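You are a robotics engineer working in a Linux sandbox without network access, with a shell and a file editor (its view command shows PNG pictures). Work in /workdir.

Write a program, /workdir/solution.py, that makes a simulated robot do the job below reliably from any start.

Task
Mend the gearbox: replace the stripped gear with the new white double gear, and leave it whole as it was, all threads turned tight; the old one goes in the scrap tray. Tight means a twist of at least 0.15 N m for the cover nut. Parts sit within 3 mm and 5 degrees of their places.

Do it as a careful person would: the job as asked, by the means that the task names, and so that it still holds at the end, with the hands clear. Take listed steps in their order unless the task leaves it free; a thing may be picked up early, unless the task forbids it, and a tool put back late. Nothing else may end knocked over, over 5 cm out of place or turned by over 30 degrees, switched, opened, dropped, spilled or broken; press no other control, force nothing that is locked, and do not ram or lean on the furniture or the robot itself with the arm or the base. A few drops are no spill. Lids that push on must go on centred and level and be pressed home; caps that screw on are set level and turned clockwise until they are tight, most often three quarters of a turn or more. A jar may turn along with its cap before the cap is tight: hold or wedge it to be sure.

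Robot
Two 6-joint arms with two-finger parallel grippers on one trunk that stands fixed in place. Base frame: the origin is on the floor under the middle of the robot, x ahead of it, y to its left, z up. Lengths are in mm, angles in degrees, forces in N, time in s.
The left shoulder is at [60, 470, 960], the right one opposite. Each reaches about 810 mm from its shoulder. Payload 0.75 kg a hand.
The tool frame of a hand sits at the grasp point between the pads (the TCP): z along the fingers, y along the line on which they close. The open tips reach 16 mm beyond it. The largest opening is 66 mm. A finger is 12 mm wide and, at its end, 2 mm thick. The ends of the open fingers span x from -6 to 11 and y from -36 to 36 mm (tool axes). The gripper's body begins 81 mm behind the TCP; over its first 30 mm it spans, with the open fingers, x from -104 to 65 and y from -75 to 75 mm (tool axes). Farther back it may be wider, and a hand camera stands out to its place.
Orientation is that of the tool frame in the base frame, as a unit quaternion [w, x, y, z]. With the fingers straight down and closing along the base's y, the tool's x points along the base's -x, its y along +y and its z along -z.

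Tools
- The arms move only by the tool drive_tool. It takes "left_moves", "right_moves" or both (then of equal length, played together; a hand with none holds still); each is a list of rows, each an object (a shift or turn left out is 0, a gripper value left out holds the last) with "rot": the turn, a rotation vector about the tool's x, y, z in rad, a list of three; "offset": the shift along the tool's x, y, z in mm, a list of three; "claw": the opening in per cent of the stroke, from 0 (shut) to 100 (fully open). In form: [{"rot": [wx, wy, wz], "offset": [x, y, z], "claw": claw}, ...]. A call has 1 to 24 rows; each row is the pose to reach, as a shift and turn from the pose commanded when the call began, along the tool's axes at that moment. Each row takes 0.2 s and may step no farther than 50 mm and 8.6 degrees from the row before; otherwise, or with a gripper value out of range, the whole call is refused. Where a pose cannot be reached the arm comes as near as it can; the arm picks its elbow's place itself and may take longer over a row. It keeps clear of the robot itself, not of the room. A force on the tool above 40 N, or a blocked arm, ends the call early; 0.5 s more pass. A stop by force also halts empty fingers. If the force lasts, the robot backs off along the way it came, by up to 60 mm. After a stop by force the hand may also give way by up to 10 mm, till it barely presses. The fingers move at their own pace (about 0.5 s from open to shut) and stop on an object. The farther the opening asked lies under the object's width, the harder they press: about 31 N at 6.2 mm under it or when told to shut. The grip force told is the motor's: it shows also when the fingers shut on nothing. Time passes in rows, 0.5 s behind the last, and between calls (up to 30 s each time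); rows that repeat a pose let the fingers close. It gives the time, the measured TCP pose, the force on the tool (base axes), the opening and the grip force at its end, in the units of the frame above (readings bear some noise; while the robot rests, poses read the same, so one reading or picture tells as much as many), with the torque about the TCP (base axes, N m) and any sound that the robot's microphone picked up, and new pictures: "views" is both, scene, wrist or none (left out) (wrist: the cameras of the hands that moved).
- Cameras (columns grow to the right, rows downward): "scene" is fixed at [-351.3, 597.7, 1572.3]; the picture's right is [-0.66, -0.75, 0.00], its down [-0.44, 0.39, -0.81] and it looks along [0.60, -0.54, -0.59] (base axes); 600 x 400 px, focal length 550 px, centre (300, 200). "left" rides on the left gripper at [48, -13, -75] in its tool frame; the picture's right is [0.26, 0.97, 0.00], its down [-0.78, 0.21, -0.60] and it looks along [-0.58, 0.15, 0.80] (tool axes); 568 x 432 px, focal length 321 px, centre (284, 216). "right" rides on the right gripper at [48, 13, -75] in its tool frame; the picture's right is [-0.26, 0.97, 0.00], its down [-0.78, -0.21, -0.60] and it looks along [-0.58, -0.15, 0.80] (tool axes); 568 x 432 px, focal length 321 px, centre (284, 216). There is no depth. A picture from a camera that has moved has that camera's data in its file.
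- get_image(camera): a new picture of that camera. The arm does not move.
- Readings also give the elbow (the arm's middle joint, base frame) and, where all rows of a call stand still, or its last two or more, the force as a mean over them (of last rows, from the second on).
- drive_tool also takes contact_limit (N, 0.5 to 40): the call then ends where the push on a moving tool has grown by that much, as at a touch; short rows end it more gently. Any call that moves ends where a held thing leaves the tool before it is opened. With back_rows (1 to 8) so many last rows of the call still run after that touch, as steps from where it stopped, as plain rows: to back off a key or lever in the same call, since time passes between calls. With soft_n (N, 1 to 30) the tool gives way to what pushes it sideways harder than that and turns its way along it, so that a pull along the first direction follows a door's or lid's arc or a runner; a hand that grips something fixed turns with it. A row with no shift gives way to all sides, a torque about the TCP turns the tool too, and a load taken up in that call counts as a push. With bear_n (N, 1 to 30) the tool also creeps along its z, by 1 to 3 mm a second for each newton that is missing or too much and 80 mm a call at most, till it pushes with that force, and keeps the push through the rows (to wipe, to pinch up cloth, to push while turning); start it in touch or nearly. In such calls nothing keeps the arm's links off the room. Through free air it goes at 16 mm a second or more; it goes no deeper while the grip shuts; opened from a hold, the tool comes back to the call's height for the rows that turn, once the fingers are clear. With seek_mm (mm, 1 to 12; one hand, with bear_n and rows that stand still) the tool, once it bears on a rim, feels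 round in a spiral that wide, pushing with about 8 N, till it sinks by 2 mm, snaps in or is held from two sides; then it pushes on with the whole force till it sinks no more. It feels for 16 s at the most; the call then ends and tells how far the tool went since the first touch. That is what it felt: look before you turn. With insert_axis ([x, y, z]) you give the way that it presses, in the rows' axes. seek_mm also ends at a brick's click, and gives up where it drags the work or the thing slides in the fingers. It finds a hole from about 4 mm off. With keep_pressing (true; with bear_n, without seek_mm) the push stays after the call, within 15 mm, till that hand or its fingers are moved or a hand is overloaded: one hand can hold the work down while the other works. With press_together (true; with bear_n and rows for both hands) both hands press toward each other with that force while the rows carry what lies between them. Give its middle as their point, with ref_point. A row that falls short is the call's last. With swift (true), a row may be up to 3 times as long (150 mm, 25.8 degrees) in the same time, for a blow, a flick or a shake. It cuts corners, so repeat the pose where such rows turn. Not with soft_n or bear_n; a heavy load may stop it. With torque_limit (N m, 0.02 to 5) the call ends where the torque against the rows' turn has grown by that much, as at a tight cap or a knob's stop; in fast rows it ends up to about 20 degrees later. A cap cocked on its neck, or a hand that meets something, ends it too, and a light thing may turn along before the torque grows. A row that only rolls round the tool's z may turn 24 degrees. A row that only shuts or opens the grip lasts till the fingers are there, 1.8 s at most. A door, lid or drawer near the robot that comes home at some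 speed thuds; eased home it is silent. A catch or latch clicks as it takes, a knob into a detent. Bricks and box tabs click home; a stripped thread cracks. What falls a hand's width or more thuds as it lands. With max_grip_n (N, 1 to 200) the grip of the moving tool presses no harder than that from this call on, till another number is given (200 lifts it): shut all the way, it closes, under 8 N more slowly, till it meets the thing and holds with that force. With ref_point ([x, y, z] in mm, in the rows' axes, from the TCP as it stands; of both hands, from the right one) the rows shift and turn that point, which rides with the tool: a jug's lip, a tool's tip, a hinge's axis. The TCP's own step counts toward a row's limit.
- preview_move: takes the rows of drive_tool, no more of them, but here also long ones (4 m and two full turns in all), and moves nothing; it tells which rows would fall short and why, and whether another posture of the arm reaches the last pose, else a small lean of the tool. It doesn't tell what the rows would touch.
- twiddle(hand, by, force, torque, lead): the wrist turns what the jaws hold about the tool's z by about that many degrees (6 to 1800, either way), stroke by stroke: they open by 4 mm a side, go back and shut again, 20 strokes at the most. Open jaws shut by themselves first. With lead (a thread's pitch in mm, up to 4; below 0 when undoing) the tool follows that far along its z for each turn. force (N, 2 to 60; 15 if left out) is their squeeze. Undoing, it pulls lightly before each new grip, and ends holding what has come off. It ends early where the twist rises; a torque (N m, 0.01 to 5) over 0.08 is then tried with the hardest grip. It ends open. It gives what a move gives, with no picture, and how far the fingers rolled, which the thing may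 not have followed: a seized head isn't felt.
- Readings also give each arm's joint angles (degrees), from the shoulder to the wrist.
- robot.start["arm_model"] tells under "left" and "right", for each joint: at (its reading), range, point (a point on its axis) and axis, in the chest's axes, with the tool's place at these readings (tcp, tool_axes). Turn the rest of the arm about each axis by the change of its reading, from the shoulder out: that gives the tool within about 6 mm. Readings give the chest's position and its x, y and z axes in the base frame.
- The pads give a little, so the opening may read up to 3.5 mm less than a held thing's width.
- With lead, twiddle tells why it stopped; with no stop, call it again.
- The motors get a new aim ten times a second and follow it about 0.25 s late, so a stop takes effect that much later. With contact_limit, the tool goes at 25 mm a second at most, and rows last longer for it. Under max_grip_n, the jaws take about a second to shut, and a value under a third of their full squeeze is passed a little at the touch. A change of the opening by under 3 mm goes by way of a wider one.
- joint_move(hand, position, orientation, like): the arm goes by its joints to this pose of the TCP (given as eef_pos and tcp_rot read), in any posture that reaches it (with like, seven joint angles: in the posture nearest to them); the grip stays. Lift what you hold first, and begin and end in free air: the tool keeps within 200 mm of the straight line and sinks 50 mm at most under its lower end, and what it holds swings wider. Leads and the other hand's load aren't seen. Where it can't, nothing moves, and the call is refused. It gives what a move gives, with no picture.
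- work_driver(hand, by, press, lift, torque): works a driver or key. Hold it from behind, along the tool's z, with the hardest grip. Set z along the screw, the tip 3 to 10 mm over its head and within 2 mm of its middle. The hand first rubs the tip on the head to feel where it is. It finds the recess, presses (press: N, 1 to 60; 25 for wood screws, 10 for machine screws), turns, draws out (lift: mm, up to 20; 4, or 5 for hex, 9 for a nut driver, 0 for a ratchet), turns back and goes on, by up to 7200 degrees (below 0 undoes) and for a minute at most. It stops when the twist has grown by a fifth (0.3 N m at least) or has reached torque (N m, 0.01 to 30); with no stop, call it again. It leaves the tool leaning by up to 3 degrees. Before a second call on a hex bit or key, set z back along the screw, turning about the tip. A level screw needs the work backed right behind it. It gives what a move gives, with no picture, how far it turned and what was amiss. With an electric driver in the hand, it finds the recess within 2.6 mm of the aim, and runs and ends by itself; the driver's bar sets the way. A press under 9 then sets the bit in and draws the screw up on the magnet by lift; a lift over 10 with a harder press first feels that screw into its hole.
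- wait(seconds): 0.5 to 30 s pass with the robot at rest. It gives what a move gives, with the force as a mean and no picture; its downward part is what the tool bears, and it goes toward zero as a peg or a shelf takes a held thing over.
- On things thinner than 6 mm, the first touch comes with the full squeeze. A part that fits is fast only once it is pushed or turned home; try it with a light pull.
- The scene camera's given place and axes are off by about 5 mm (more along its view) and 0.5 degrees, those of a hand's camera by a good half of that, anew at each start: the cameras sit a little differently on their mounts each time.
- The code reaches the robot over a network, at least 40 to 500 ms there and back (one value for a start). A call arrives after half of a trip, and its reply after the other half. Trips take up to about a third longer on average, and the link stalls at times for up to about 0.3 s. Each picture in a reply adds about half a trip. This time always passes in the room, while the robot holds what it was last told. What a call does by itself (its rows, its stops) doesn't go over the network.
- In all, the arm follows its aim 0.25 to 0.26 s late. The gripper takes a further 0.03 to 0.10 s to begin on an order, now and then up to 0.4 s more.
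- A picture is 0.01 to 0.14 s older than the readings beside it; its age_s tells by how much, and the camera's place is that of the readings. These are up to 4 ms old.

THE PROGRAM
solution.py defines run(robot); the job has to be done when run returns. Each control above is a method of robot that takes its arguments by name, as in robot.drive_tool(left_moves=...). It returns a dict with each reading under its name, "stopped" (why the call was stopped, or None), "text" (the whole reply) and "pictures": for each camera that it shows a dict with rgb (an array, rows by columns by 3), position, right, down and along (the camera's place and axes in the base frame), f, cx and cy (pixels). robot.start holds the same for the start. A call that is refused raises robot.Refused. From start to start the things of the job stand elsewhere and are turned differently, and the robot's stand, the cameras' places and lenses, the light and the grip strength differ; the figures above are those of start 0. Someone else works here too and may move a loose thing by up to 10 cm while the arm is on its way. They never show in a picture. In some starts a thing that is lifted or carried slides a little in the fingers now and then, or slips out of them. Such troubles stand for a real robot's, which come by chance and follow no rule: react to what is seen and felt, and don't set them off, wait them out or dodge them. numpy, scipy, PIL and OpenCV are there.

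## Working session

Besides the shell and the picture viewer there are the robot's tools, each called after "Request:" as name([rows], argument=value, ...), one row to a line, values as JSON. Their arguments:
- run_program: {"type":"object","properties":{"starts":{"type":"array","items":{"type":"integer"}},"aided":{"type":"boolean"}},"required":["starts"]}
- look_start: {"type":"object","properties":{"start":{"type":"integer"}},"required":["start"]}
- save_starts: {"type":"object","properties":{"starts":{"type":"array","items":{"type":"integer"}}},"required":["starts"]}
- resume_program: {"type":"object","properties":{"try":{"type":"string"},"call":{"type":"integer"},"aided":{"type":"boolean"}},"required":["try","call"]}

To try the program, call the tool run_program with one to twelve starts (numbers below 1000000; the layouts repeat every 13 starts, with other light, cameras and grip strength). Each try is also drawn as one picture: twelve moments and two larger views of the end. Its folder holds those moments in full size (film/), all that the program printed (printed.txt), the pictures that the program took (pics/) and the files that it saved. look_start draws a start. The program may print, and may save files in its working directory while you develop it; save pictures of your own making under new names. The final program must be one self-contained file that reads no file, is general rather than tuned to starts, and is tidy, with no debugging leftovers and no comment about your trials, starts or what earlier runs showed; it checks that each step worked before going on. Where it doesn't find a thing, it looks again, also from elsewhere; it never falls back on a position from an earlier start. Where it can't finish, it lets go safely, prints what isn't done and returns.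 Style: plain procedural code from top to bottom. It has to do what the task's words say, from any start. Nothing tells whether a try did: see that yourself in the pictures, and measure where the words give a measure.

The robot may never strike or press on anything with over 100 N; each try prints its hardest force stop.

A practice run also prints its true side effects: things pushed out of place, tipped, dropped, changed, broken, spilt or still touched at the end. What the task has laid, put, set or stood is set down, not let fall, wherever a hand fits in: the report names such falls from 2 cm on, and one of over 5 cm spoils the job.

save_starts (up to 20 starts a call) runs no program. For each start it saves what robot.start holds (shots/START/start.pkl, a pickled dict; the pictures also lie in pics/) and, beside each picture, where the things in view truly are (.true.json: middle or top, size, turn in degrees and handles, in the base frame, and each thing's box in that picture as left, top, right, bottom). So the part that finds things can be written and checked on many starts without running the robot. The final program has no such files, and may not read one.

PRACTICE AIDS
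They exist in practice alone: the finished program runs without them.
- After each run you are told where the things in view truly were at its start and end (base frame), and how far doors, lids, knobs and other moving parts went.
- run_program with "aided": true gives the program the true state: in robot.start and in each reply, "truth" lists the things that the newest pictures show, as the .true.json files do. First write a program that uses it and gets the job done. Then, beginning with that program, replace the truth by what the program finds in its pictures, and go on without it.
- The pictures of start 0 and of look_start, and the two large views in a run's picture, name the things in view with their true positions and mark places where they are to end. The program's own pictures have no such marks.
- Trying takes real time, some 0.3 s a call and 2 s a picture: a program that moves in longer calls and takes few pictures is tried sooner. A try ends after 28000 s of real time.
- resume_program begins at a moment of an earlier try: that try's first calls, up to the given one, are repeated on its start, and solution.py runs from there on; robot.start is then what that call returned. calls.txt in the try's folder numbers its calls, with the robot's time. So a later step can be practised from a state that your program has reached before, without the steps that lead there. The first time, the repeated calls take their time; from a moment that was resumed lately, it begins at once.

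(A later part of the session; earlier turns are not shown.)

```bash
cd /workdir/dev; cat motion.py
```

```text
# ---------------------------------------------------------------- moving the arms
# Poses are given in a level world frame. Each arm keeps how its true pose differs from the one it reads (offset,
# lean), the pose it was last told in its own terms (aim), and how far that lies from it on the way down (lag).

HANDS = ("left", "right")
REACH = 586.0
HIGH = 915.0
WRIST = (0.0, 0.0, -200.0)
STILL = np.zeros(6)


class Failed(Exception):
    pass


def set_up_arms(start):
    chest = frame(start["chest position"], np.array(start["chest axes"]).T)
    for hand in HANDS:
        read = read_pose(start, hand)
        view = make_view(start["pictures"][hand])
        fingers = fit(view, read, lambda eye: finger_edges(start[hand + "_width"]), (3, 3, 3, 0.1, 0.1, 0.1))[0]
        STATE[hand] = {"aim": read, "lag": STILL, "offset": np.zeros(3), "lean": np.zeros(3),
                       "holds": None, "lost": None,
                       "told mount": inv(read) @ view["pose"], "mount": inv(fingers) @ view["pose"],
                       "shoulder": apply(chest, start["arm_model"][hand]["point"][1])}


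def side(hand):
    return 1 if hand == "left" else -1


def bearing(hand, P):
    out = P[:2, 3] - STATE[hand]["shoulder"][:2]
    return np.degrees(np.arctan2(out[1], out[0]))


def distance(hand, P):
    return apart(P, frame(STATE[hand]["shoulder"]))


def corrected(hand, T, way=1):
    """Takes a pose from the arm's own terms into the world's, or with way = -1 back."""
    lean = apply(spin(bearing(hand, T)), STATE[hand]["lean"])
    return frame(T[:3, 3] + way * STATE[hand]["offset"], turn(way * lean) @ T[:3, :3])


def tool(hand):
    return corrected(hand, read_pose(STATE["reply"], hand))


def held_pose(hand):
    return tool(hand) @ STATE[hand]["grip"]


def width(hand):
    return STATE["reply"][hand + "_width"]


def push(hand):
    return STATE["reply"][hand + "_wrist_force"][2]


def roll(hand):
    return -side(hand) * STATE["reply"][hand + "_joint angles"][6]


def facing(T):
    """The direction in which a hand's camera looks, seen from above."""
    return np.degrees(np.arctan2(-T[0, 1], T[1, 1]))


def slant(T):
    return np.degrees(np.arccos(min(1.0, abs(T[2, 2]))))


def tool_pose(point, yaw, tilt=0.0, pad=(0, 0, 0)):
    """The pose that has the tool's point pad at the point, facing yaw, with the fingers leaning that way by tilt."""
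    return frame(point) @ spin(yaw) @ frame(R=turn([0, -np.radians(tilt), 0]) @ DOWN) @ inv(frame(pad))


def stretch(hand, T):
    return np.linalg.norm(apply(corrected(hand, T, -1), WRIST) - STATE[hand]["shoulder"])


def raised(hand, T, z):
    """The pose at that height, drawn toward the shoulder as far as the arm's length demands."""
    T = shift(z=z - T[2, 3]) @ T
    back = frame(apply(spin(bearing(hand, T)), [-2, 0, 0]))
    while stretch(hand, T) > REACH + 8:
        T = back @ T
    return T


def send(hand, rows, **options):
    """Plays rows of (step, claw) and tells why they ended early, if they did."""
    arm = STATE[hand]
    moves = [{"offset": x[:3].tolist(), "rot": x[3:].tolist(), **({} if claw is None else {"claw": claw})}
             for x, claw in rows]
    try:
        reply = STATE["reply"] = STATE["robot"].drive_tool(**{hand + "_moves": moves}, **options)
    except STATE["robot"].Refused as refusal:
        raise Failed(f"a move was refused: {refusal}")
    why = reply["stopped"] or ("out of reach" if "out of reach" in reply["text"] else None)
    read = read_pose(reply, hand)
    if why or "now the measured one" in reply["text"]:
        arm["aim"] = read
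    else:
        arm["aim"] = arm["aim"] @ step(rows[-1][0])
        if "bear_n" in options:
            arm["aim"][2, 3] = read[2, 3] + arm["lag"][2] - options["bear_n"] / stiffness(hand)
    name = arm["holds"]
    if name and width(hand) < 12:
        arm.update(holds=None, lost=(name, upright(held_pose(hand), TABLE)))
        raise Failed(f"the {name} slipped out of the hand")
    return why


def follow(hand, aims, claw=None, pace=35.0, turn_pace=8.0, rest=0, **options):
    path, a = [], STATE[hand]["aim"]
    for b in aims:
        x = unstep(inv(a) @ b)
        count = int(np.ceil(max(1, np.linalg.norm(x[:3]) / pace, np.degrees(np.linalg.norm(x[3:])) / turn_pace)))
        path += [a @ step(x * (k + 1) / count) for k in range(count)]
        a = b
    path += [a] * rest
    for k in range(0, len(path), 24):
        why = send(hand, [(unstep(inv(STATE[hand]["aim"]) @ T), claw) for T in path[k:k + 24]], **options)
        if why:
            return why
    return None


def aim_for(hand, goal):
    T, lag = corrected(hand, goal, -1), STATE[hand]["lag"]
    return frame(T[:3, 3] + lag[:3], turn(lag[3:]) @ T[:3, :3])


def descend(hand, *goals, **options):
    """Goes through the goals, the last leg leading down, and notes by how much the arm trails."""
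    why = follow(hand, [aim_for(hand, goal) for goal in goals], **options)
    if why:
        raise Failed(f"the {hand} arm could not go on: {why}")
    aim, read = STATE[hand]["aim"], read_pose(STATE["reply"], hand)
    if push(hand) < 6:
        STATE[hand]["lag"] = np.r_[aim[:3, 3] - read[:3, 3], turn_vector(aim[:3, :3] @ read[:3, :3].T)]


def play(hand):
    """How far the aim must rise, after a way down, before the shoulder's friction lets the hand follow."""
    return 0.05 * distance(hand, tool(hand))


def stiffness(hand):
    return 1.3 * (560 / distance(hand, tool(hand))) ** 2


def trail(hand):
    return STATE[hand]["aim"][2, 3] - read_pose(STATE["reply"], hand)[2, 3]


def eased(hand, above):
    """The aim, turned about the shoulder till it is that far above where the hand would begin to sink.
    The shoulder is the softest joint, so this changes the hand's push and leaves the other joints as they are."""
    arm = STATE[hand]
    depth = trail(hand) - arm["lag"][2] - above
    axis = apply(spin(bearing(hand, arm["aim"])), [0, 1, 0])
    return about(arm["shoulder"], turn(axis * depth / distance(hand, arm["aim"]))) @ arm["aim"]


def relax(hand):
    follow(hand, [eased(hand, 0.45 * play(hand))])


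def press(hand, force):
    follow(hand, [eased(hand, -force / stiffness(hand))], pace=8)


def sink(hand, depth):
    """Lets the hand down a little, or till it touches, and takes the strain off the arm."""
    level = tool(hand)[2, 3] - depth
    for _ in range(3):
        follow(hand, [eased(hand, 0.8 * (level - tool(hand)[2, 3]))], pace=8)
        if push(hand) > 6:
            break
        STATE[hand]["lag"] = np.r_[STATE[hand]["lag"][:2], trail(hand), STATE[hand]["lag"][3:]]
        if tool(hand)[2, 3] < level + max(1.2, 0.3 * depth):
            break
    relax(hand)


def lift(hand, height):
    here, taut = tool(hand), eased(hand, play(hand))
    follow(hand, [taut, frame(raised(hand, here, here[2, 3] + height)[:3, 3] - here[:3, 3]) @ taut], pace=10)


def nudge(hand, miss, swing):
    """Shifts the fingertips a little by the wrist, which follows small commands far better than the arm does."""
    aim = STATE[hand]["aim"]
    bend = turn(np.cross(aim[:3, 2], [miss[0], miss[1], 0]) / -WRIST[2])
    follow(hand, [about(apply(aim, WRIST), bend) @ aim @ spin(-swing)])


def lower(hand, goal):
    """Comes down to a goal nearby, from farther up if need be, so that the joints' friction acts the same way."""
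    room = tool(hand)[2, 3] - goal[2, 3]
    if room < 10:
        lift(hand, 22 - room)
    descend(hand, goal, pace=15)


def settle(hand, goal, across, up, round_by=10.0):
    """Brings the hand to rest within so many millimetres and degrees of the goal, and tells whether that worked."""
    for leeway in (1, 1, 1, 1, 1.3, 1.3, 1.6, 1.6, 2, 2):
        here = tool(hand)
        miss, swing = goal[:3, 3] - here[:3, 3], wrap(facing(goal) - facing(here))
        askew = np.degrees(np.linalg.norm(np.cross(goal[:3, 2], here[:3, 2])))
        if not -9 < miss[2] < up * leeway or np.hypot(*miss[:2]) > 6 * leeway or askew > 2 * leeway or push(hand) > 8:
            lower(hand, goal)
            relax(hand)
        elif miss[2] < -up * leeway:
            sink(hand, -miss[2])
        elif np.hypot(*miss[:2]) > across * leeway or abs(swing) > round_by * leeway:
            nudge(hand, miss, swing if abs(swing) > round_by else 0)
        else:
            return True
    return False


def travel(hand, goal, claw=None):
    """Goes up, across and down to a goal in free air."""
    here = tool(hand)
    swing = wrap(facing(goal) - bearing(hand, goal)) + roll(hand) + bearing(hand, goal) - bearing(hand, here)
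    z = max(goal[2, 3] + 45, HIGH * (apart(here, goal) > 15 or abs(swing) > 140))
    way = [raised(hand, here, max(z, here[2, 3])), raised(hand, goal, z)]
    if abs(swing) > 140:
        middle = frame((way[0][:3, 3] + way[1][:3, 3]) / 2, (spin(swing / 2) @ way[0])[:3, :3])
        way.insert(1, raised(hand, middle, z))
    descend(hand, *way, raised(hand, goal, goal[2, 3]), claw=claw)


def set_claw(hand, claw):
    return send(hand, [(STILL, claw)])


def rolling(angle, claw=None, pace=23.9):
    count = max(1, int(np.ceil(abs(angle) / pace)))
    return [(np.r_[0, 0, 0, 0, 0, np.radians(angle) * (k + 1) / count], claw) for k in range(count)]


def retire(hand):
    rest = tool_pose(STATE[hand]["shoulder"] * [1, 0.85, 1] + [210, 0, 40], 0)
    if np.linalg.norm(tool(hand)[:3, 3] - rest[:3, 3]) > 50:
        travel(hand, rest)


def make_room_for(hand):
    retire("left" if hand == "right" else "right")
```

```bash
cd /workdir/dev; cat see.py
```

```text
# ---------------------------------------------------------------- keeping track of things
# A spread is the doubt about a pose: sideways and in height (mm), in tilt and in turn (degrees).

NEAR, FAR, LOOSE = (2.0, 1.2, 0.15, 1.2), (5, 2.5, 0.15, 3), (3, 5, 2.5, 2)


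def place_view(hand, view):
    if hand:
        view["tool"] = corrected(hand, view["read"])
        view["pose"] = view["tool"] @ STATE[hand]["mount"]
    return view


def look(hand):
    """A picture from a hand with the fingers and what they hold masked. It also shows how that sits in the hand."""
    arm = STATE[hand]
    view = make_view(STATE["robot"].get_image(camera=hand)["pictures"][hand])
    view["read"] = view["pose"] @ inv(arm["told mount"])
    place_view(hand, view)
    for finger in (1, -1):
        hide(view, apply(view["tool"], finger_points(width(hand), finger)))
    name = arm["holds"]
    if name:
        for spread in ((1.5, 0.7, 0.4 if kind(name) == "nut" else 1.0, 0.7), (3, 3, 4, 2)):
            T, share = fit_thing(view, name, view["tool"] @ arm["grip"], spread)
            if share > 0.6:
                arm["grip"] = inv(view["tool"]) @ T
                break
        hide_part(view, name, view["tool"] @ arm["grip"])
    return view


def look_at_scene():
    return make_view(STATE["robot"].get_image(camera="scene")["pictures"]["scene"])


def record(name, T, view):
    """Notes where a thing stands. As its height is known, a gross error in depth is taken out along the view."""
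    level = PLATE if name == "gearbox" else TABLE
    z = np.clip(T[2, 3], level - 4, level + 4)
    ray = T[:3, 3] - view["pose"][:3, 3]
    STATE["where"][name] = upright(frame(ray * (z - T[2, 3]) / ray[2]) @ T, z)


def sight(hand, name, spread=NEAR, view=None):
    """Looks at a thing that should be in view and tells whether it was."""
    view, known = view or look(hand), STATE["where"][name]
    T, share = fit_thing(view, name, known, spread)
    if share < 0.6 and spread == NEAR:
        T, share = best([(T, share), fit_thing(view, name, known, FAR)])
    if share < 0.65 and name != "gearbox":
        found = locate(view, name, known[:3, 3], 120, 0.65)
        T, share = (found[1], 1.0) if found else (T, share)
    if share > 0.5:
        record(name, T, view)
    return share > 0.5


def viewpoint(hand, P, far):
    """A pose that has the place in view from that far, to one side of whatever the hand holds."""
    pad = (48 - 0.3 * far, -0.42 * far * side(hand) * bool(STATE[hand]["holds"]), 0.95 * far - 75)
    for tilt in range(0, 41, 5):
        T = tool_pose(np.maximum(P[:3, 3], [270, -999, 0]), bearing(hand, P), tilt, pad)
        if stretch(hand, T) < REACH - 10:
            break
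    return T


def view_from_above(hand, P, far):
    make_room_for(hand)
    travel(hand, viewpoint(hand, P, far), None if STATE[hand]["holds"] else 100)
    return look(hand)


def search(hand, name):
    """Looks for a thing that is not where it was, from above that place and from around it."""
    last = STATE["where"][name]
    for x, y, within in ((0, 0, 190), (-70, 0, 190), (90, 0, 190), (0, 140, 190), (0, -140, 190), (-70, 0, 500)):
        view = view_from_above(hand, shift(x, y) @ last, 300)
        found = locate(view, name, last[:3, 3], within)
        if not found and kind(name) != "nut":
            view = look_at_scene()
            found = locate(view, name, last[:3, 3], within)
        if found:
            return record(name, found[1], view)
    raise Failed(f"the {name} is nowhere to be seen")


def check(hand, name, view=None):
    """Looks at a thing that the hand has just left."""
    if not sight(hand, name, FAR, view):
        search(hand, name)


def visit(hand, name):
    """Takes a good look at a thing from above, following it if it has gone elsewhere."""
    for _ in range(3):
        known = STATE["where"][name]
        if not sight(hand, name, FAR, view_from_above(hand, known, 270)):
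            search(hand, name)
        elif apart(known, STATE["where"][name]) < 35:
            return
    raise Failed(f"there is no good view of the {name}")


def expect(hand, name, spread=NEAR):
    """Like sight, but if someone has moved the thing, it is searched for and the step has to begin anew."""
    known = STATE["where"][name]
    in_view = sight(hand, name, spread)
    if not in_view:
        lift(hand, 30)
        search(hand, name)
    moved = apart(known, STATE["where"][name])
    if name == "gearbox" and moved > 20:
        STATE["home"] = upright(STATE["where"][name] @ inv(known) @ STATE["home"], PLATE)
    if not in_view or moved > (45 if spread == FAR else 8):
        raise Failed(f"the {name} is not where it was")


def calibrate(hand):
    """The gearbox stands level at a known height, so close views of it tell how the arm's readings are off."""
    arm, views = STATE[hand], 0
    for far in (200, 165, 190, 230, 175, 210):
        box = STATE["where"]["gearbox"]
        view = view_from_above(hand, shift(z=35) @ box, far)
        found = locate(view, "gearbox", box[:3, 3], 120, 0.55, 2.5)
        if not found:
            search(hand, "gearbox")
            continue
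        guesses = [found[1] @ frame(R=turn([tilt, 0, 0])) for tilt in np.radians([-3.5, 0, 3.5])]
        T, views = best(fit_thing(view, "gearbox", guess, LOOSE) for guess in guesses)[0], views + 1
        lean = np.cross(T[:3, 2], [0, 0, 1])
        arm["lean"] = arm["lean"] + apply(spin(-bearing(hand, view["tool"])), lean) / min(views, 2)
        T = about(view["tool"][:3, 3], turn(lean)) @ T
        if views > 1 and np.degrees(np.linalg.norm(lean)) < 1:
            place = box if apart(box, T) < 25 else T
            arm["offset"] = np.r_[place[:2, 3], PLATE] - T[:3, 3]
            STATE["where"]["gearbox"] = upright(frame(arm["offset"]) @ T, PLATE)
            return
    raise Failed(f"the {hand} hand's pictures of the gearbox do not agree")


def find_on_table(name, tilt=0.5):
    """Searches the survey's pictures. The scene camera's place for a thing sets the frame for the arms."""
    found = [(locate(place_view(hand, view), name, (450, 0), 420, tilt=tilt if hand else 0.5), hand, view)
             for hand, view in STATE["views"]]
    found = sorted(((*item, hand, view) for item, hand, view in found if item), key=lambda item: -item[0])
    for _, T, _, view in sorted(found, key=lambda item: name == "gearbox" and item[2] is not None):
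        if apart(T, found[0][1]) < 60:
            record(name, T, view)
            return True
    return False


def survey():
    """Finds the gearbox, the new gear and the tray, and keeps the pictures as a map of the table."""
    for x, y in ((280, 200), (380, 120), (300, 330)):
        for hand in sorted(HANDS, key=lambda h: tool(h)[1, 3] * side(h)):
            for tilt in (20, 0):
                follow(hand, [aim_for(hand, tool_pose([x, side(hand) * y, 1040], 0, tilt))], claw=100)
                STATE["views"].append((hand, look(hand)))
            retire(hand)
        STATE["views"].append((None, look_at_scene()))
        if "gearbox" not in STATE["where"]:
            if not find_on_table("gearbox", 2.0):
                continue
            for hand in HANDS[::-1]:
                calibrate(hand)
            STATE["home"] = STATE["where"]["gearbox"]
        if all([name in STATE["where"] or find_on_table(name) for name in ("white gear", "tray")]):
            return
        for hand in HANDS:
            retire(hand)
    raise Failed("could not find the gearbox, the white gear and the tray")


# ---------------------------------------------------------------- room on the table

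MAP_X, MAP_Y, CELL = np.arange(120.0, 700, 4), np.arange(-640.0, 640, 4), 4.0


def footprint(name):
    half = {"gearbox": (88, 36), "tray": (50, 60), "cover": (88, 22)}.get(name)
    if half:
        return grid(np.linspace(-half[0], half[0], 9), np.linspace(-half[1], half[1], 3))
    return ring(0, 11 if kind(name) == "nut" else 28, 12)


def cells(P, points):
    return np.rint((points @ P[:2, :2].T + P[:2, 3] - [MAP_X[0], MAP_Y[0]]) / CELL).astype(np.int32)


def bare_wood():
    bare = np.zeros((len(MAP_X), len(MAP_Y)), np.uint8)
    for hand, view in STATE["views"]:
        wood, seen = from_above(place_view(hand, view), colour_map(view, "wood"), MAP_X, MAP_Y, TABLE)
        bare |= cv2.erode(((wood > 0.4) & seen).astype(np.uint8), np.ones((3, 3), np.uint8))
    return cv2.morphologyEx(bare, cv2.MORPH_CLOSE, np.ones((2, 2), np.uint8))


def clearance(free, ignored):
    """For each cell, the distance to the nearest one that is not free or lies under a known thing."""
    free = free.copy()
    for name, P in list(STATE["where"].items()) + STATE["blocked"]:
        if name != ignored:
            cv2.fillConvexPoly(free, cv2.convexHull(cells(P, footprint(name))[:, ::-1].copy()), 0)
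    return CELL * cv2.distanceTransform(np.pad(free, 1), cv2.DIST_L2, 5)[1:-1, 1:-1]


def room_at(room, P, points):
    i, j = np.clip(cells(P, points), 0, np.array(room.shape) - 1).T
    return room[i, j].min()
```

```bash
cd /workdir/dev; cat models.py find.py; cat trace.py; cat tr.sh; ls /workdir/runs | tail -30
```

```text
# ---------------------------------------------------------------- the parts
# Gearbox frame: origin in the middle of the plate's top, x toward the blue gear's end, z up.
# Loose parts have their origin in the middle of their underside.

PLATE = TABLE + 45.0
STUD_X, MIDDLE_X, BLUE_X, PINION_X = 76.0, -6.0, 32.0, -44.0
COVER_TOP, HUB_TOP, SHAFT_TOP, STUD_TOP = 44.5, 35.6, 42.0, 53.0
SEATS = {"left nut": (-STUD_X, COVER_TOP), "right nut": (STUD_X, COVER_TOP), "cover": (0.0, COVER_TOP - 8),
         "blue gear": (BLUE_X, 11.6), "stripped gear": (MIDDLE_X, 0.6), "white gear": (MIDDLE_X, 0.6)}
HEIGHTS = {"nut": 14.1, "cover": 8.0, "blue gear": 24.0, "stripped gear": 35.0, "white gear": 35.0, "tray": 28.0}


def kind(name):
    return "nut" if name.endswith("nut") else name


def nut_edges(eye, x=0.0, z=0.0):
    return np.vstack([cylinder(eye, x, 0, 10.45, z + 3.9, z + 14.1, DARK, BRIGHT, 16),
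                      circle(x, 0, z + 14.1, 3.1, DARK, 10)])


def gear_edges(eye, height):
    tooth = np.array([[25.2, -1.55, 10], [27.0, -0.95, 10], [27.9, 0, 10], [27.0, 0.95, 10], [25.2, 1.55, 10]])
    ways = np.array([[0.98, 0.2, 0], [0.9, 0.43, 0], [0, 1, 0], [-0.9, 0.43, 0], [-0.98, 0.2, 0]])
    wheel = np.vstack([edges(apply(spin(a), tooth), apply(spin(a), ways), ANY) for a in np.arange(26) * 360 / 26])
    solids = [(0, 0, 9.5, 10, height)] + [(0, 0, 13.5, 10, 22)] * (height > 30)
    return np.vstack([unhidden(wheel, eye, solids), circle(0, 0, height, 8.9, ANY, 36),
                      circle(0, 0, height, 3.3, DARK, 20)])


def outline(eye, top, bottom):
    """The outline of a flat body, given its upper and lower rim: the lower one where that faces the eye."""
    near = [((eye - rim[:, :3]) * np.cross(rim[:, 3:6], [0, 0, 1])).sum(1) > 0 for rim in (top, bottom)]
    return np.vstack([top[~near[0]], bottom[near[1]]])


def cover_outline(eye, z):
    return outline(eye, rectangle(88, 22, z + 8, 8, ANY), rectangle(88, 22, z, 8, ANY))


def cover_edges(eye):
    holes = [circle(x, 0, 8, 3.4, ANY, 12) for x in (-STUD_X, MIDDLE_X, BLUE_X, STUD_X)]
    return np.vstack([cover_outline(eye, 0)] + holes)


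def box_edges(eye):
    fitted = STATE["fitted"]
    model = [rectangle(88.2, 36.1, 0, 4, GREY)]
    solids = [(PINION_X, 0, 14, 1, 13)]
    for name in ("left nut", "right nut"):
        x = SEATS[name][0]
        solids.append((x, 0, 5.5, 0, 36))
        if name in fitted:
            z = COVER_TOP + STATE["slack"][name]
            model.append(nut_edges(eye, x, z))
            solids.append((x, 0, 9.9, z + 4.5, z + 13.5))
        else:
            model.append(pin_edges(eye, x, COVER_TOP if "cover" in fitted else 38, STUD_TOP - 1.5))
    if "cover" in fitted:
        model.append(cover_outline(eye, COVER_TOP - 8))
    for x, names in ((MIDDLE_X, {"stripped gear", "white gear"}), (BLUE_X, {"blue gear"})):
        if names & fitted:
            z = SEATS[min(names)][1]
            solids.append((x, 0, 28, z, z + 10))
        if "cover" not in fitted:
            model.append(pin_edges(eye, x, HUB_TOP if names & fitted else 14, SHAFT_TOP - 1.2))
            model += [circle(x, 0, HUB_TOP, 8.9, ANY)] * len(names & fitted)
    return unhidden(np.vstack(model), eye, solids)


def pin_edges(eye, x, bottom, top):
    return cylinder(eye, x, 0, 3.0, bottom, top, ANY, ANY, 6)


def part_edges(name, eye):
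    if name == "gearbox":
        return box_edges(eye)
    if name == "tray":
        return outline(eye, rectangle(47.6, 57.6, 28, 8, RED), rectangle(47, 57, 0, 8, RED))
    if name == "cover":
        return cover_edges(eye)
    return nut_edges(eye) if kind(name) == "nut" else gear_edges(eye, HEIGHTS[name])


def finger_edges(width):
    corners = np.array([[11.66, 8.75, 0], [8.31, 2.23, 16], [9, 0, 16], [-1.4, 0, 16], [-6, 0, 0]]) + [0, width / 2, 0]
    return np.vstack([line(*(corners * [1, side, 1])[[a, b][::side]], DARK, 1.0)
                      for side in (1, -1) for a, b in ((0, 1), (2, 3), (3, 4))])


# ---------------------------------------------------------------- finding things in a picture

def ramp(value, low, high):
    return np.clip((value - low) / (high - low), 0, 1)


def colour_map(view, colour):
    """How much each pixel has that colour, from 0 to 1."""
    logs = np.log(view["rgb"] + 12)
    warm, yellow, light = logs[..., 0] - logs[..., 1], logs[..., 1] - logs[..., 2], logs.mean(2)
    wood = ramp(warm, 0.16, 0.24) * ramp(warm, 0.68, 0.58) * ramp(warm - yellow, -0.02, 0.05)
    light = light - np.average(light, weights=wood + 1e-6)
    return {"wood": wood, "grey": ramp(warm, 0.22, 0.08), "pale": ramp(warm, 0.4, 0.1),
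            "white": ramp(warm, 0.22, 0.08) * ramp(light, -0.1, 0.3), "dark": ramp(light, -0.15, -0.6),
            "red": ramp(warm, 0.45, 0.7) * ramp(yellow, 0.45, 0.3), "blue": ramp(warm + yellow, 0.0, -0.3),
            "brass": ramp(yellow - warm, 0.0, 0.15)}[colour]


def from_above(view, image, xs, ys, z):
    """The image as it falls on the level z, and where that is in view."""
    pixels = project(view, np.dstack([*np.meshgrid(xs, ys, indexing="ij"), np.full((len(xs), len(ys)), z)]))
    return sample(image, pixels), sample(view["free"], pixels) > 0.9


def ring(x, radius, count):
    return circle(x, 0, 0, radius, ANY, count)[:, :2]


def grid(us, vs):
    return np.array([(u, v) for u in us for v in vs], float)


def template(name):
    """The colours of a thing as (colour, height, weight, points), and the turns at which to try them."""
    if name == "gearbox":
        us = np.linspace(-80, 80, 9)
        around = np.vstack([grid(us, (-46, 46)), grid((-98, 98), (-24, 0, 24))])
        patches = [("grey", PLATE, 1.0, grid(us, (-29, 29))), ("grey", PLATE, -0.7, around)]
        for part in STATE["fitted"] & {"left nut", "right nut"}:
            patches.append(("dark", PLATE + 56, 0.3, ring(SEATS[part][0], 6, 4)))
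        if "blue gear" in STATE["fitted"]:
            patches.append(("blue", PLATE + 22, 0.5, ring(BLUE_X, 18, 8)))
        if "cover" not in STATE["fitted"]:
            patches.append(("dark", PLATE + 10, 0.15, ring(PINION_X, 8, 4)))
        return patches, np.arange(-180, 180, 6)
    if name == "tray":
        around = np.vstack([grid((-64, 64), (-40, 0, 40)), grid((-30, 0, 30), (-74, 74))])
        inside = grid((-40, -14, 14, 40), (-50, -17, 17, 50))
        return [("red", TABLE + 20, 1.0, inside), ("red", TABLE + 20, -0.8, around)], np.arange(-90, 90, 10)
    if name == "cover":
        us = np.linspace(-81, 81, 10)
        around = np.vstack([grid(us, (-29, 29)), grid((-95, 95), (-14, -5, 5, 14))])
        inside = np.vstack([grid(us, (-15, 15)), grid((-81, 81), (-12, -4, 4, 12))])
        return [("pale", TABLE + 4, 1.0, inside), ("pale", TABLE + 4, -1.0, around)], np.arange(-90, 90, 5)
    if kind(name) == "nut":
        return [("dark", TABLE + 9, 1.0, ring(0, 6, 8)), ("dark", TABLE + 9, -1.0, ring(0, 21, 12))], [0]
    colour = {"white gear": "white", "blue gear": "blue", "stripped gear": "brass"}[name]
    return [(colour, TABLE + 10, 1.0, ring(0, 20, 16)), (colour, TABLE + 8, -1.0, ring(0, 35, 20))], [0]


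def candidates(view, name, centre, within, count):
    """The places near the centre that have the thing's colours, best first, as (score, pose)."""
    cell, border = (3.0, 40) if within > 200 else (2.0, 56)
    half = int(within / cell)
    xs, ys = (c + cell * np.arange(-half - border, half + border + 1) for c in centre[:2])
    patches, yaws = template(name)
    scores = np.zeros((len(yaws), 2 * half + 1, 2 * half + 1), np.float32)
    for colour, z, weight, points in patches:
        value, seen = from_above(view, colour_map(view, colour), xs, ys, z)
        layer = (gaussian_filter((value - 0.5) * seen, 2.0 / cell) * weight / len(points)).astype(np.float32)
        for score, yaw in zip(scores, yaws):
            for i, j in np.rint(points @ spin(yaw)[:2, :2].T / cell).astype(int) + border:
                score += layer[i:i + 2 * half + 1, j:j + 2 * half + 1]
    peaks, found = scores.max(0), []
    for _ in range(count):
        i, j = np.unravel_index(peaks.argmax(), peaks.shape)
        place = shift(xs[i + border], ys[j + border], PLATE if name == "gearbox" else TABLE)
        found.append((float(peaks[i, j]), place @ spin(yaws[scores[:, i, j].argmax()])))
        cv2.circle(peaks, (int(j), int(i)), int(20 / cell), -9.0, -1)
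    return found


def hide_part(view, name, T):
    """Masks what a held part hides. The milky cover does so only at its rim and holes, and dims the rest."""
    height = HEIGHTS[kind(name)]
    if name == "cover":
        cv2.fillConvexPoly(view["haze"], hull_of(view, apply(T, rectangle(88, 22, 4, 0, ANY)[:, :3])), 2.5)
        for us, vs in (((-88, 88), (22,)), ((-88, 88), (-22,)), ((88,), (-22, 22)), ((-88,), (-22, 22))):
            hide(view, apply(T, [(u, v, z) for u in us for v in vs for z in (0, height)]), 3)
        solids = [(x, 3.4, height) for x in (-STUD_X, MIDDLE_X, BLUE_X, STUD_X)]
    else:
        solids = [(0, 11, height)] if kind(name) == "nut" else [(0, 28, 10), (0, 10, height)]
    for x, radius, top in solids:
        hide(view, apply(T, np.vstack([circle(x, 0, z, radius, ANY)[:, :3] for z in (0, top)])), 3)


def fit_thing(view, name, T, spread):
    """The pose of a thing near T and how well it shows there, from 0 to 1."""
    turn_doubt = 7 if "gear" in name.split() else 0.1 if kind(name) == "nut" else spread[3]
    T, share, count = fit(view, T, lambda eye: part_edges(name, eye),
                          (spread[0], spread[0], spread[1], spread[2], spread[2], turn_doubt))
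    return T, share * min(1.0, count / (30 if kind(name) == "nut" else 50))


def best(fits):
    return max(fits, key=lambda item: item[1])


def locate(view, name, centre, within, least=0.62, tilt=0.5):
    """Searches a picture for a thing. Returns (merit, pose), or None."""
    found = []
    for score, guess in candidates(view, name, centre, within, 4):
        if score < (0.4 if name == "tray" else 0.15):
            continue
        if name in ("gearbox", "cover") and name in STATE["where"]:
            guess = guess @ spin(180 * (abs(wrap(heading(guess) - heading(STATE["where"][name]))) > 90))
        guesses = [guess, guess @ spin(90)] if name == "tray" else [guess]
        T, share = best(fit_thing(view, name, P, (5 if name == "tray" else 3, 4, tilt, 3)) for P in guesses)
        twins = [P for other, P in STATE["where"].items() if other != name and kind(other) == kind(name)]
        if share > least and all(apart(T, P) > 15 for P in twins):
            found.append((score + share, T))
    return max(found, key=lambda item: item[0], default=None)


# ---- dev tracing
import pickle, copy, re
np.set_printoptions(precision=1, suppress=True, linewidth=220)
LOG = []
SHOWN = ('gearbox frame', 'cover nut', 'gearbox cover', 'blue gear', 'stripped gear', 'white double gear', 'scrap tray', 'pinion')
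def say(*a):
    with open('trace.txt', 'a') as f: print(*a, file=f)
def snapshot(): return copy.deepcopy({k: v for k, v in STATE.items() if k not in ('robot', 'last_fit', 'reply', 'views', 'map')})
class Tracer:
    def __init__(s, robot): s.r = robot; s.start = robot.start; s.Refused = robot.Refused; s.n = 0; s.truth = robot.start.get('truth')
    def __getattr__(s, name):
        def call(**kw):
            r = getattr(s.r, name)(**kw); s.n += 1
            if r.get('truth'): s.truth = r['truth']
            LOG.append((s.n, name, kw, r, snapshot(), STATE.get('reply') if name == 'get_image' else None))
            return r
        return call
def dump():
    with open('log.pkl', 'wb') as f: pickle.dump((STATE['robot'].start, LOG), f)
_send = send
def send(hand, rows, **options):
    why = _send(hand, rows, **options); r = STATE['reply']; T = read_pose(r, hand); e = unstep(T @ inv(STATE[hand]['aim']))
    extra = [l for l in r['text'].split('\n') if not l.startswith(('time_s', 'left_', 'right_', 'chest', 'pictures', 'stopped')) and 'joints allow' not in l]
    import sys
    fr = sys._getframe(1); names = []
    while fr and len(names) < 3:
        if fr.f_code.co_name not in ('follow', 'descend'): names.append(fr.f_code.co_name)
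        fr = fr.f_back
    say('%3d t=%.0f %s %s' % (STATE['robot'].n, r['time_s'], hand[0], '<'.join(names[:2])), tool(hand)[:3, 3], 'off', T[:3, 3] - STATE[hand]['aim'][:3, 3], 'F', r[hand + '_wrist_force'], r[hand + '_torque'][2], 'w', r[hand + '_width'], r[hand + '_grasp_force'], 'roll', roll(hand), (why or '').replace('; the commanded pose is now the measured one', ''), extra or '')
    return why
def things(name): return [t for t in STATE['robot'].truth or [] if t['name'] == name and 'centre' in t]
def seen(*names):
    say('      truth', '; '.join('%s %d %d %d y%d t%d' % (t['name'][-5:], *t['centre'], t['yaw'], t['tilt']) for t in STATE['robot'].truth or [] if t['name'] in (names or SHOWN) and 'centre' in t))
TN = {'gearbox': 'gearbox frame', 'white gear': 'white double gear', 'cover': 'gearbox cover', 'tray': 'scrap tray', 'left nut': 'cover nut', 'right nut': 'cover nut'}
def near_truth(name, P, tag):
    ts = sorted(things(TN.get(name, name)), key=lambda t: np.hypot(*(np.array(t['centre'][:2]) - P[:2, 3])))
    return ' '.join('%s(%d %d %d y%d t%d)' % (tag, *t['centre'], t['yaw'], t['tilt']) for t in ts[:1])
def _wrap_sight():
    global record, fit_thing, run, attempt, print, calibrate, new_grip, settle
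    _record, _fit, _run, _attempt, _print, _calibrate, _settle = record, fit_thing, run, attempt, print, calibrate, settle
    def fit_thing(view, name, T, spread):
        r = _fit(view, name, T, spread); STATE.setdefault('shares', []).append('%s %.2f' % (name[:2], r[1]))
        import sys
        if sys._getframe(1).f_code.co_name in ('new_grip', 'take_off') or sys._getframe(3).f_code.co_name == 'calibrate' and spread == LOOSE:
            d = inv(T) @ r[0]
            say('    #%d' % STATE['robot'].n, sys._getframe(1).f_code.co_name, name, 'd', d[:3, 3], 'tilt', np.degrees(np.cross([0, 0, 1], r[0][:3, 2]))[:2], 'in tool', (inv(view['tool']) @ r[0])[:3, 3], 'slack %.1f' % STATE['slack'].get(name, 0), STATE.pop('shares', [])[-2:], near_truth(name, T, 'T'), near_truth('gearbox', T, 'B') if name != 'gearbox' else '')
        return r
    def record(name, T, view):
        _record(name, T, view); P = STATE['where'][name]; held = ''
        for hand in HANDS:
            n = STATE[hand]['holds']
            if n:
                H = held_pose(hand); held = 'grip %s' % STATE[hand]['grip'][:3, 3]
                if name == 'gearbox':
                    rel = inv(seat(n, SEATS[n][1])) @ H; held += ' rel %s tilt %s' % (rel[:3, 3], np.degrees(np.cross([0, 0, 1], rel[:3, 2]))[:2]) + (' yaw %.1f' % heading(rel) if n == 'cover' else '')
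                held += ' ' + near_truth(n, H, 'H')
        say('    #%d' % STATE['robot'].n, name, P[:3, 3], '%.1f' % heading(P), STATE.pop('shares', [])[-2:], near_truth(name, P, 'T'), held)
    def calibrate(hand):
        _calibrate(hand); say('  calibrated', hand, np.degrees(STATE[hand]['lean']), STATE[hand]['offset'])
    def settle(hand, goal, *a):
        before = goal[:3, 3] - tool(hand)[:3, 3]; n = STATE['robot'].n; r = _settle(hand, goal, *a)
        if STATE['robot'].n > n: say('      settled', r, before, '->', goal[:3, 3] - tool(hand)[:3, 3], 'slant %.1f swing %.1f' % (np.degrees(np.linalg.norm(np.cross(goal[:3, 2], tool(hand)[:3, 2]))), wrap(facing(goal) - facing(tool(hand)))))
        return r
    global recover
    _recover = recover
    def recover(hand):
        say('----- recover', STATE[hand]['lost'][0], STATE[hand]['lost'][1][:3, 3])
        try: _recover(hand)
        finally: say('      fitted', sorted(STATE['fitted']), STATE['slack'], STATE.get('shares')); seen()
    def attempt(action, *a):
        say('=====', action.__name__, *a); r = _attempt(action, *a); seen(); return r
    def print(*a, **k):
        if not k: say('!!!!!', *a, STATE.pop('shares', [])[-6:])
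        _print(*a, **k)
    def run(robot):
        try: _run(Tracer(robot))
        finally: dump()
_wrap_sight()
#!/bin/sh
# tr.sh run from to : compact trace
sed -n "$2,$3p" /workdir/runs/$1/trace.txt | sed -e 's/  */ /g' -e 's/\[ /[/g' -e 's/ \]/]/g' -e "s/ (the readings are from after the stop)//" -e "s/the commanded pose is now the measured one//" -e "s/'//g" | sed -e "s/,* *\[*stops so far[^]]*\]//" | cut -c1-${4:-230}
015_start15
015_start16
015_start18
015_start20
015_start22
015_start24
016_start14
016_start17
016_start18
016_start19
016_start20
016_start21
016_start22
016_start23
016_start24
016_start25
016_start27
016_start31
017_start33
017_start34
017_start35
017_start36
017_start37
017_start38
017_start39
017_start40
017_start41
017_start42
017_start43
017_start44
```

```bash
cd /workdir; for s in 35 42 44; do echo "== $s"; grep -n '!!!!!\|=====\|-----' runs/017_start$s/trace.txt | cut -c1-200; done
```

```text
== 35
29:===== remove left nut
123:===== remove right nut
220:===== remove cover
239:===== remove blue gear
253:!!!!! Once more: the blue gear slipped out of the hand []
254:----- recover blue gear [378.7  79.5 720. ]
278:===== scrap stripped gear
302:===== refit white gear
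377:===== refit blue gear
408:===== refit cover
437:===== refit right nut
541:===== refit left nut
663:===== slide_back
680:===== withdraw left
683:===== withdraw right
== 42
29:===== remove left nut
128:===== remove right nut
201:===== remove cover
225:===== remove blue gear
240:!!!!! Once more: the blue gear slipped out of the hand []
241:----- recover blue gear [ 301.3 -179.   720. ]
248:===== scrap stripped gear
274:===== refit white gear
315:===== refit blue gear
349:===== refit cover
354:!!!!! Once more: the cover is not where it was []
381:===== refit right nut
485:===== refit left nut
598:===== slide_back
616:===== withdraw right
619:===== withdraw left
== 44
33:===== remove left nut
109:===== remove right nut
170:===== remove cover
197:===== remove blue gear
217:===== scrap stripped gear
241:===== refit white gear
277:===== refit blue gear
314:===== refit cover
320:!!!!! Once more: the cover is not where it was []
359:===== refit right nut
492:!!!!! Once more: the fingers are not round the right nut []
524:===== refit left nut
614:===== slide_back
616:===== withdraw left
619:===== withdraw right
```

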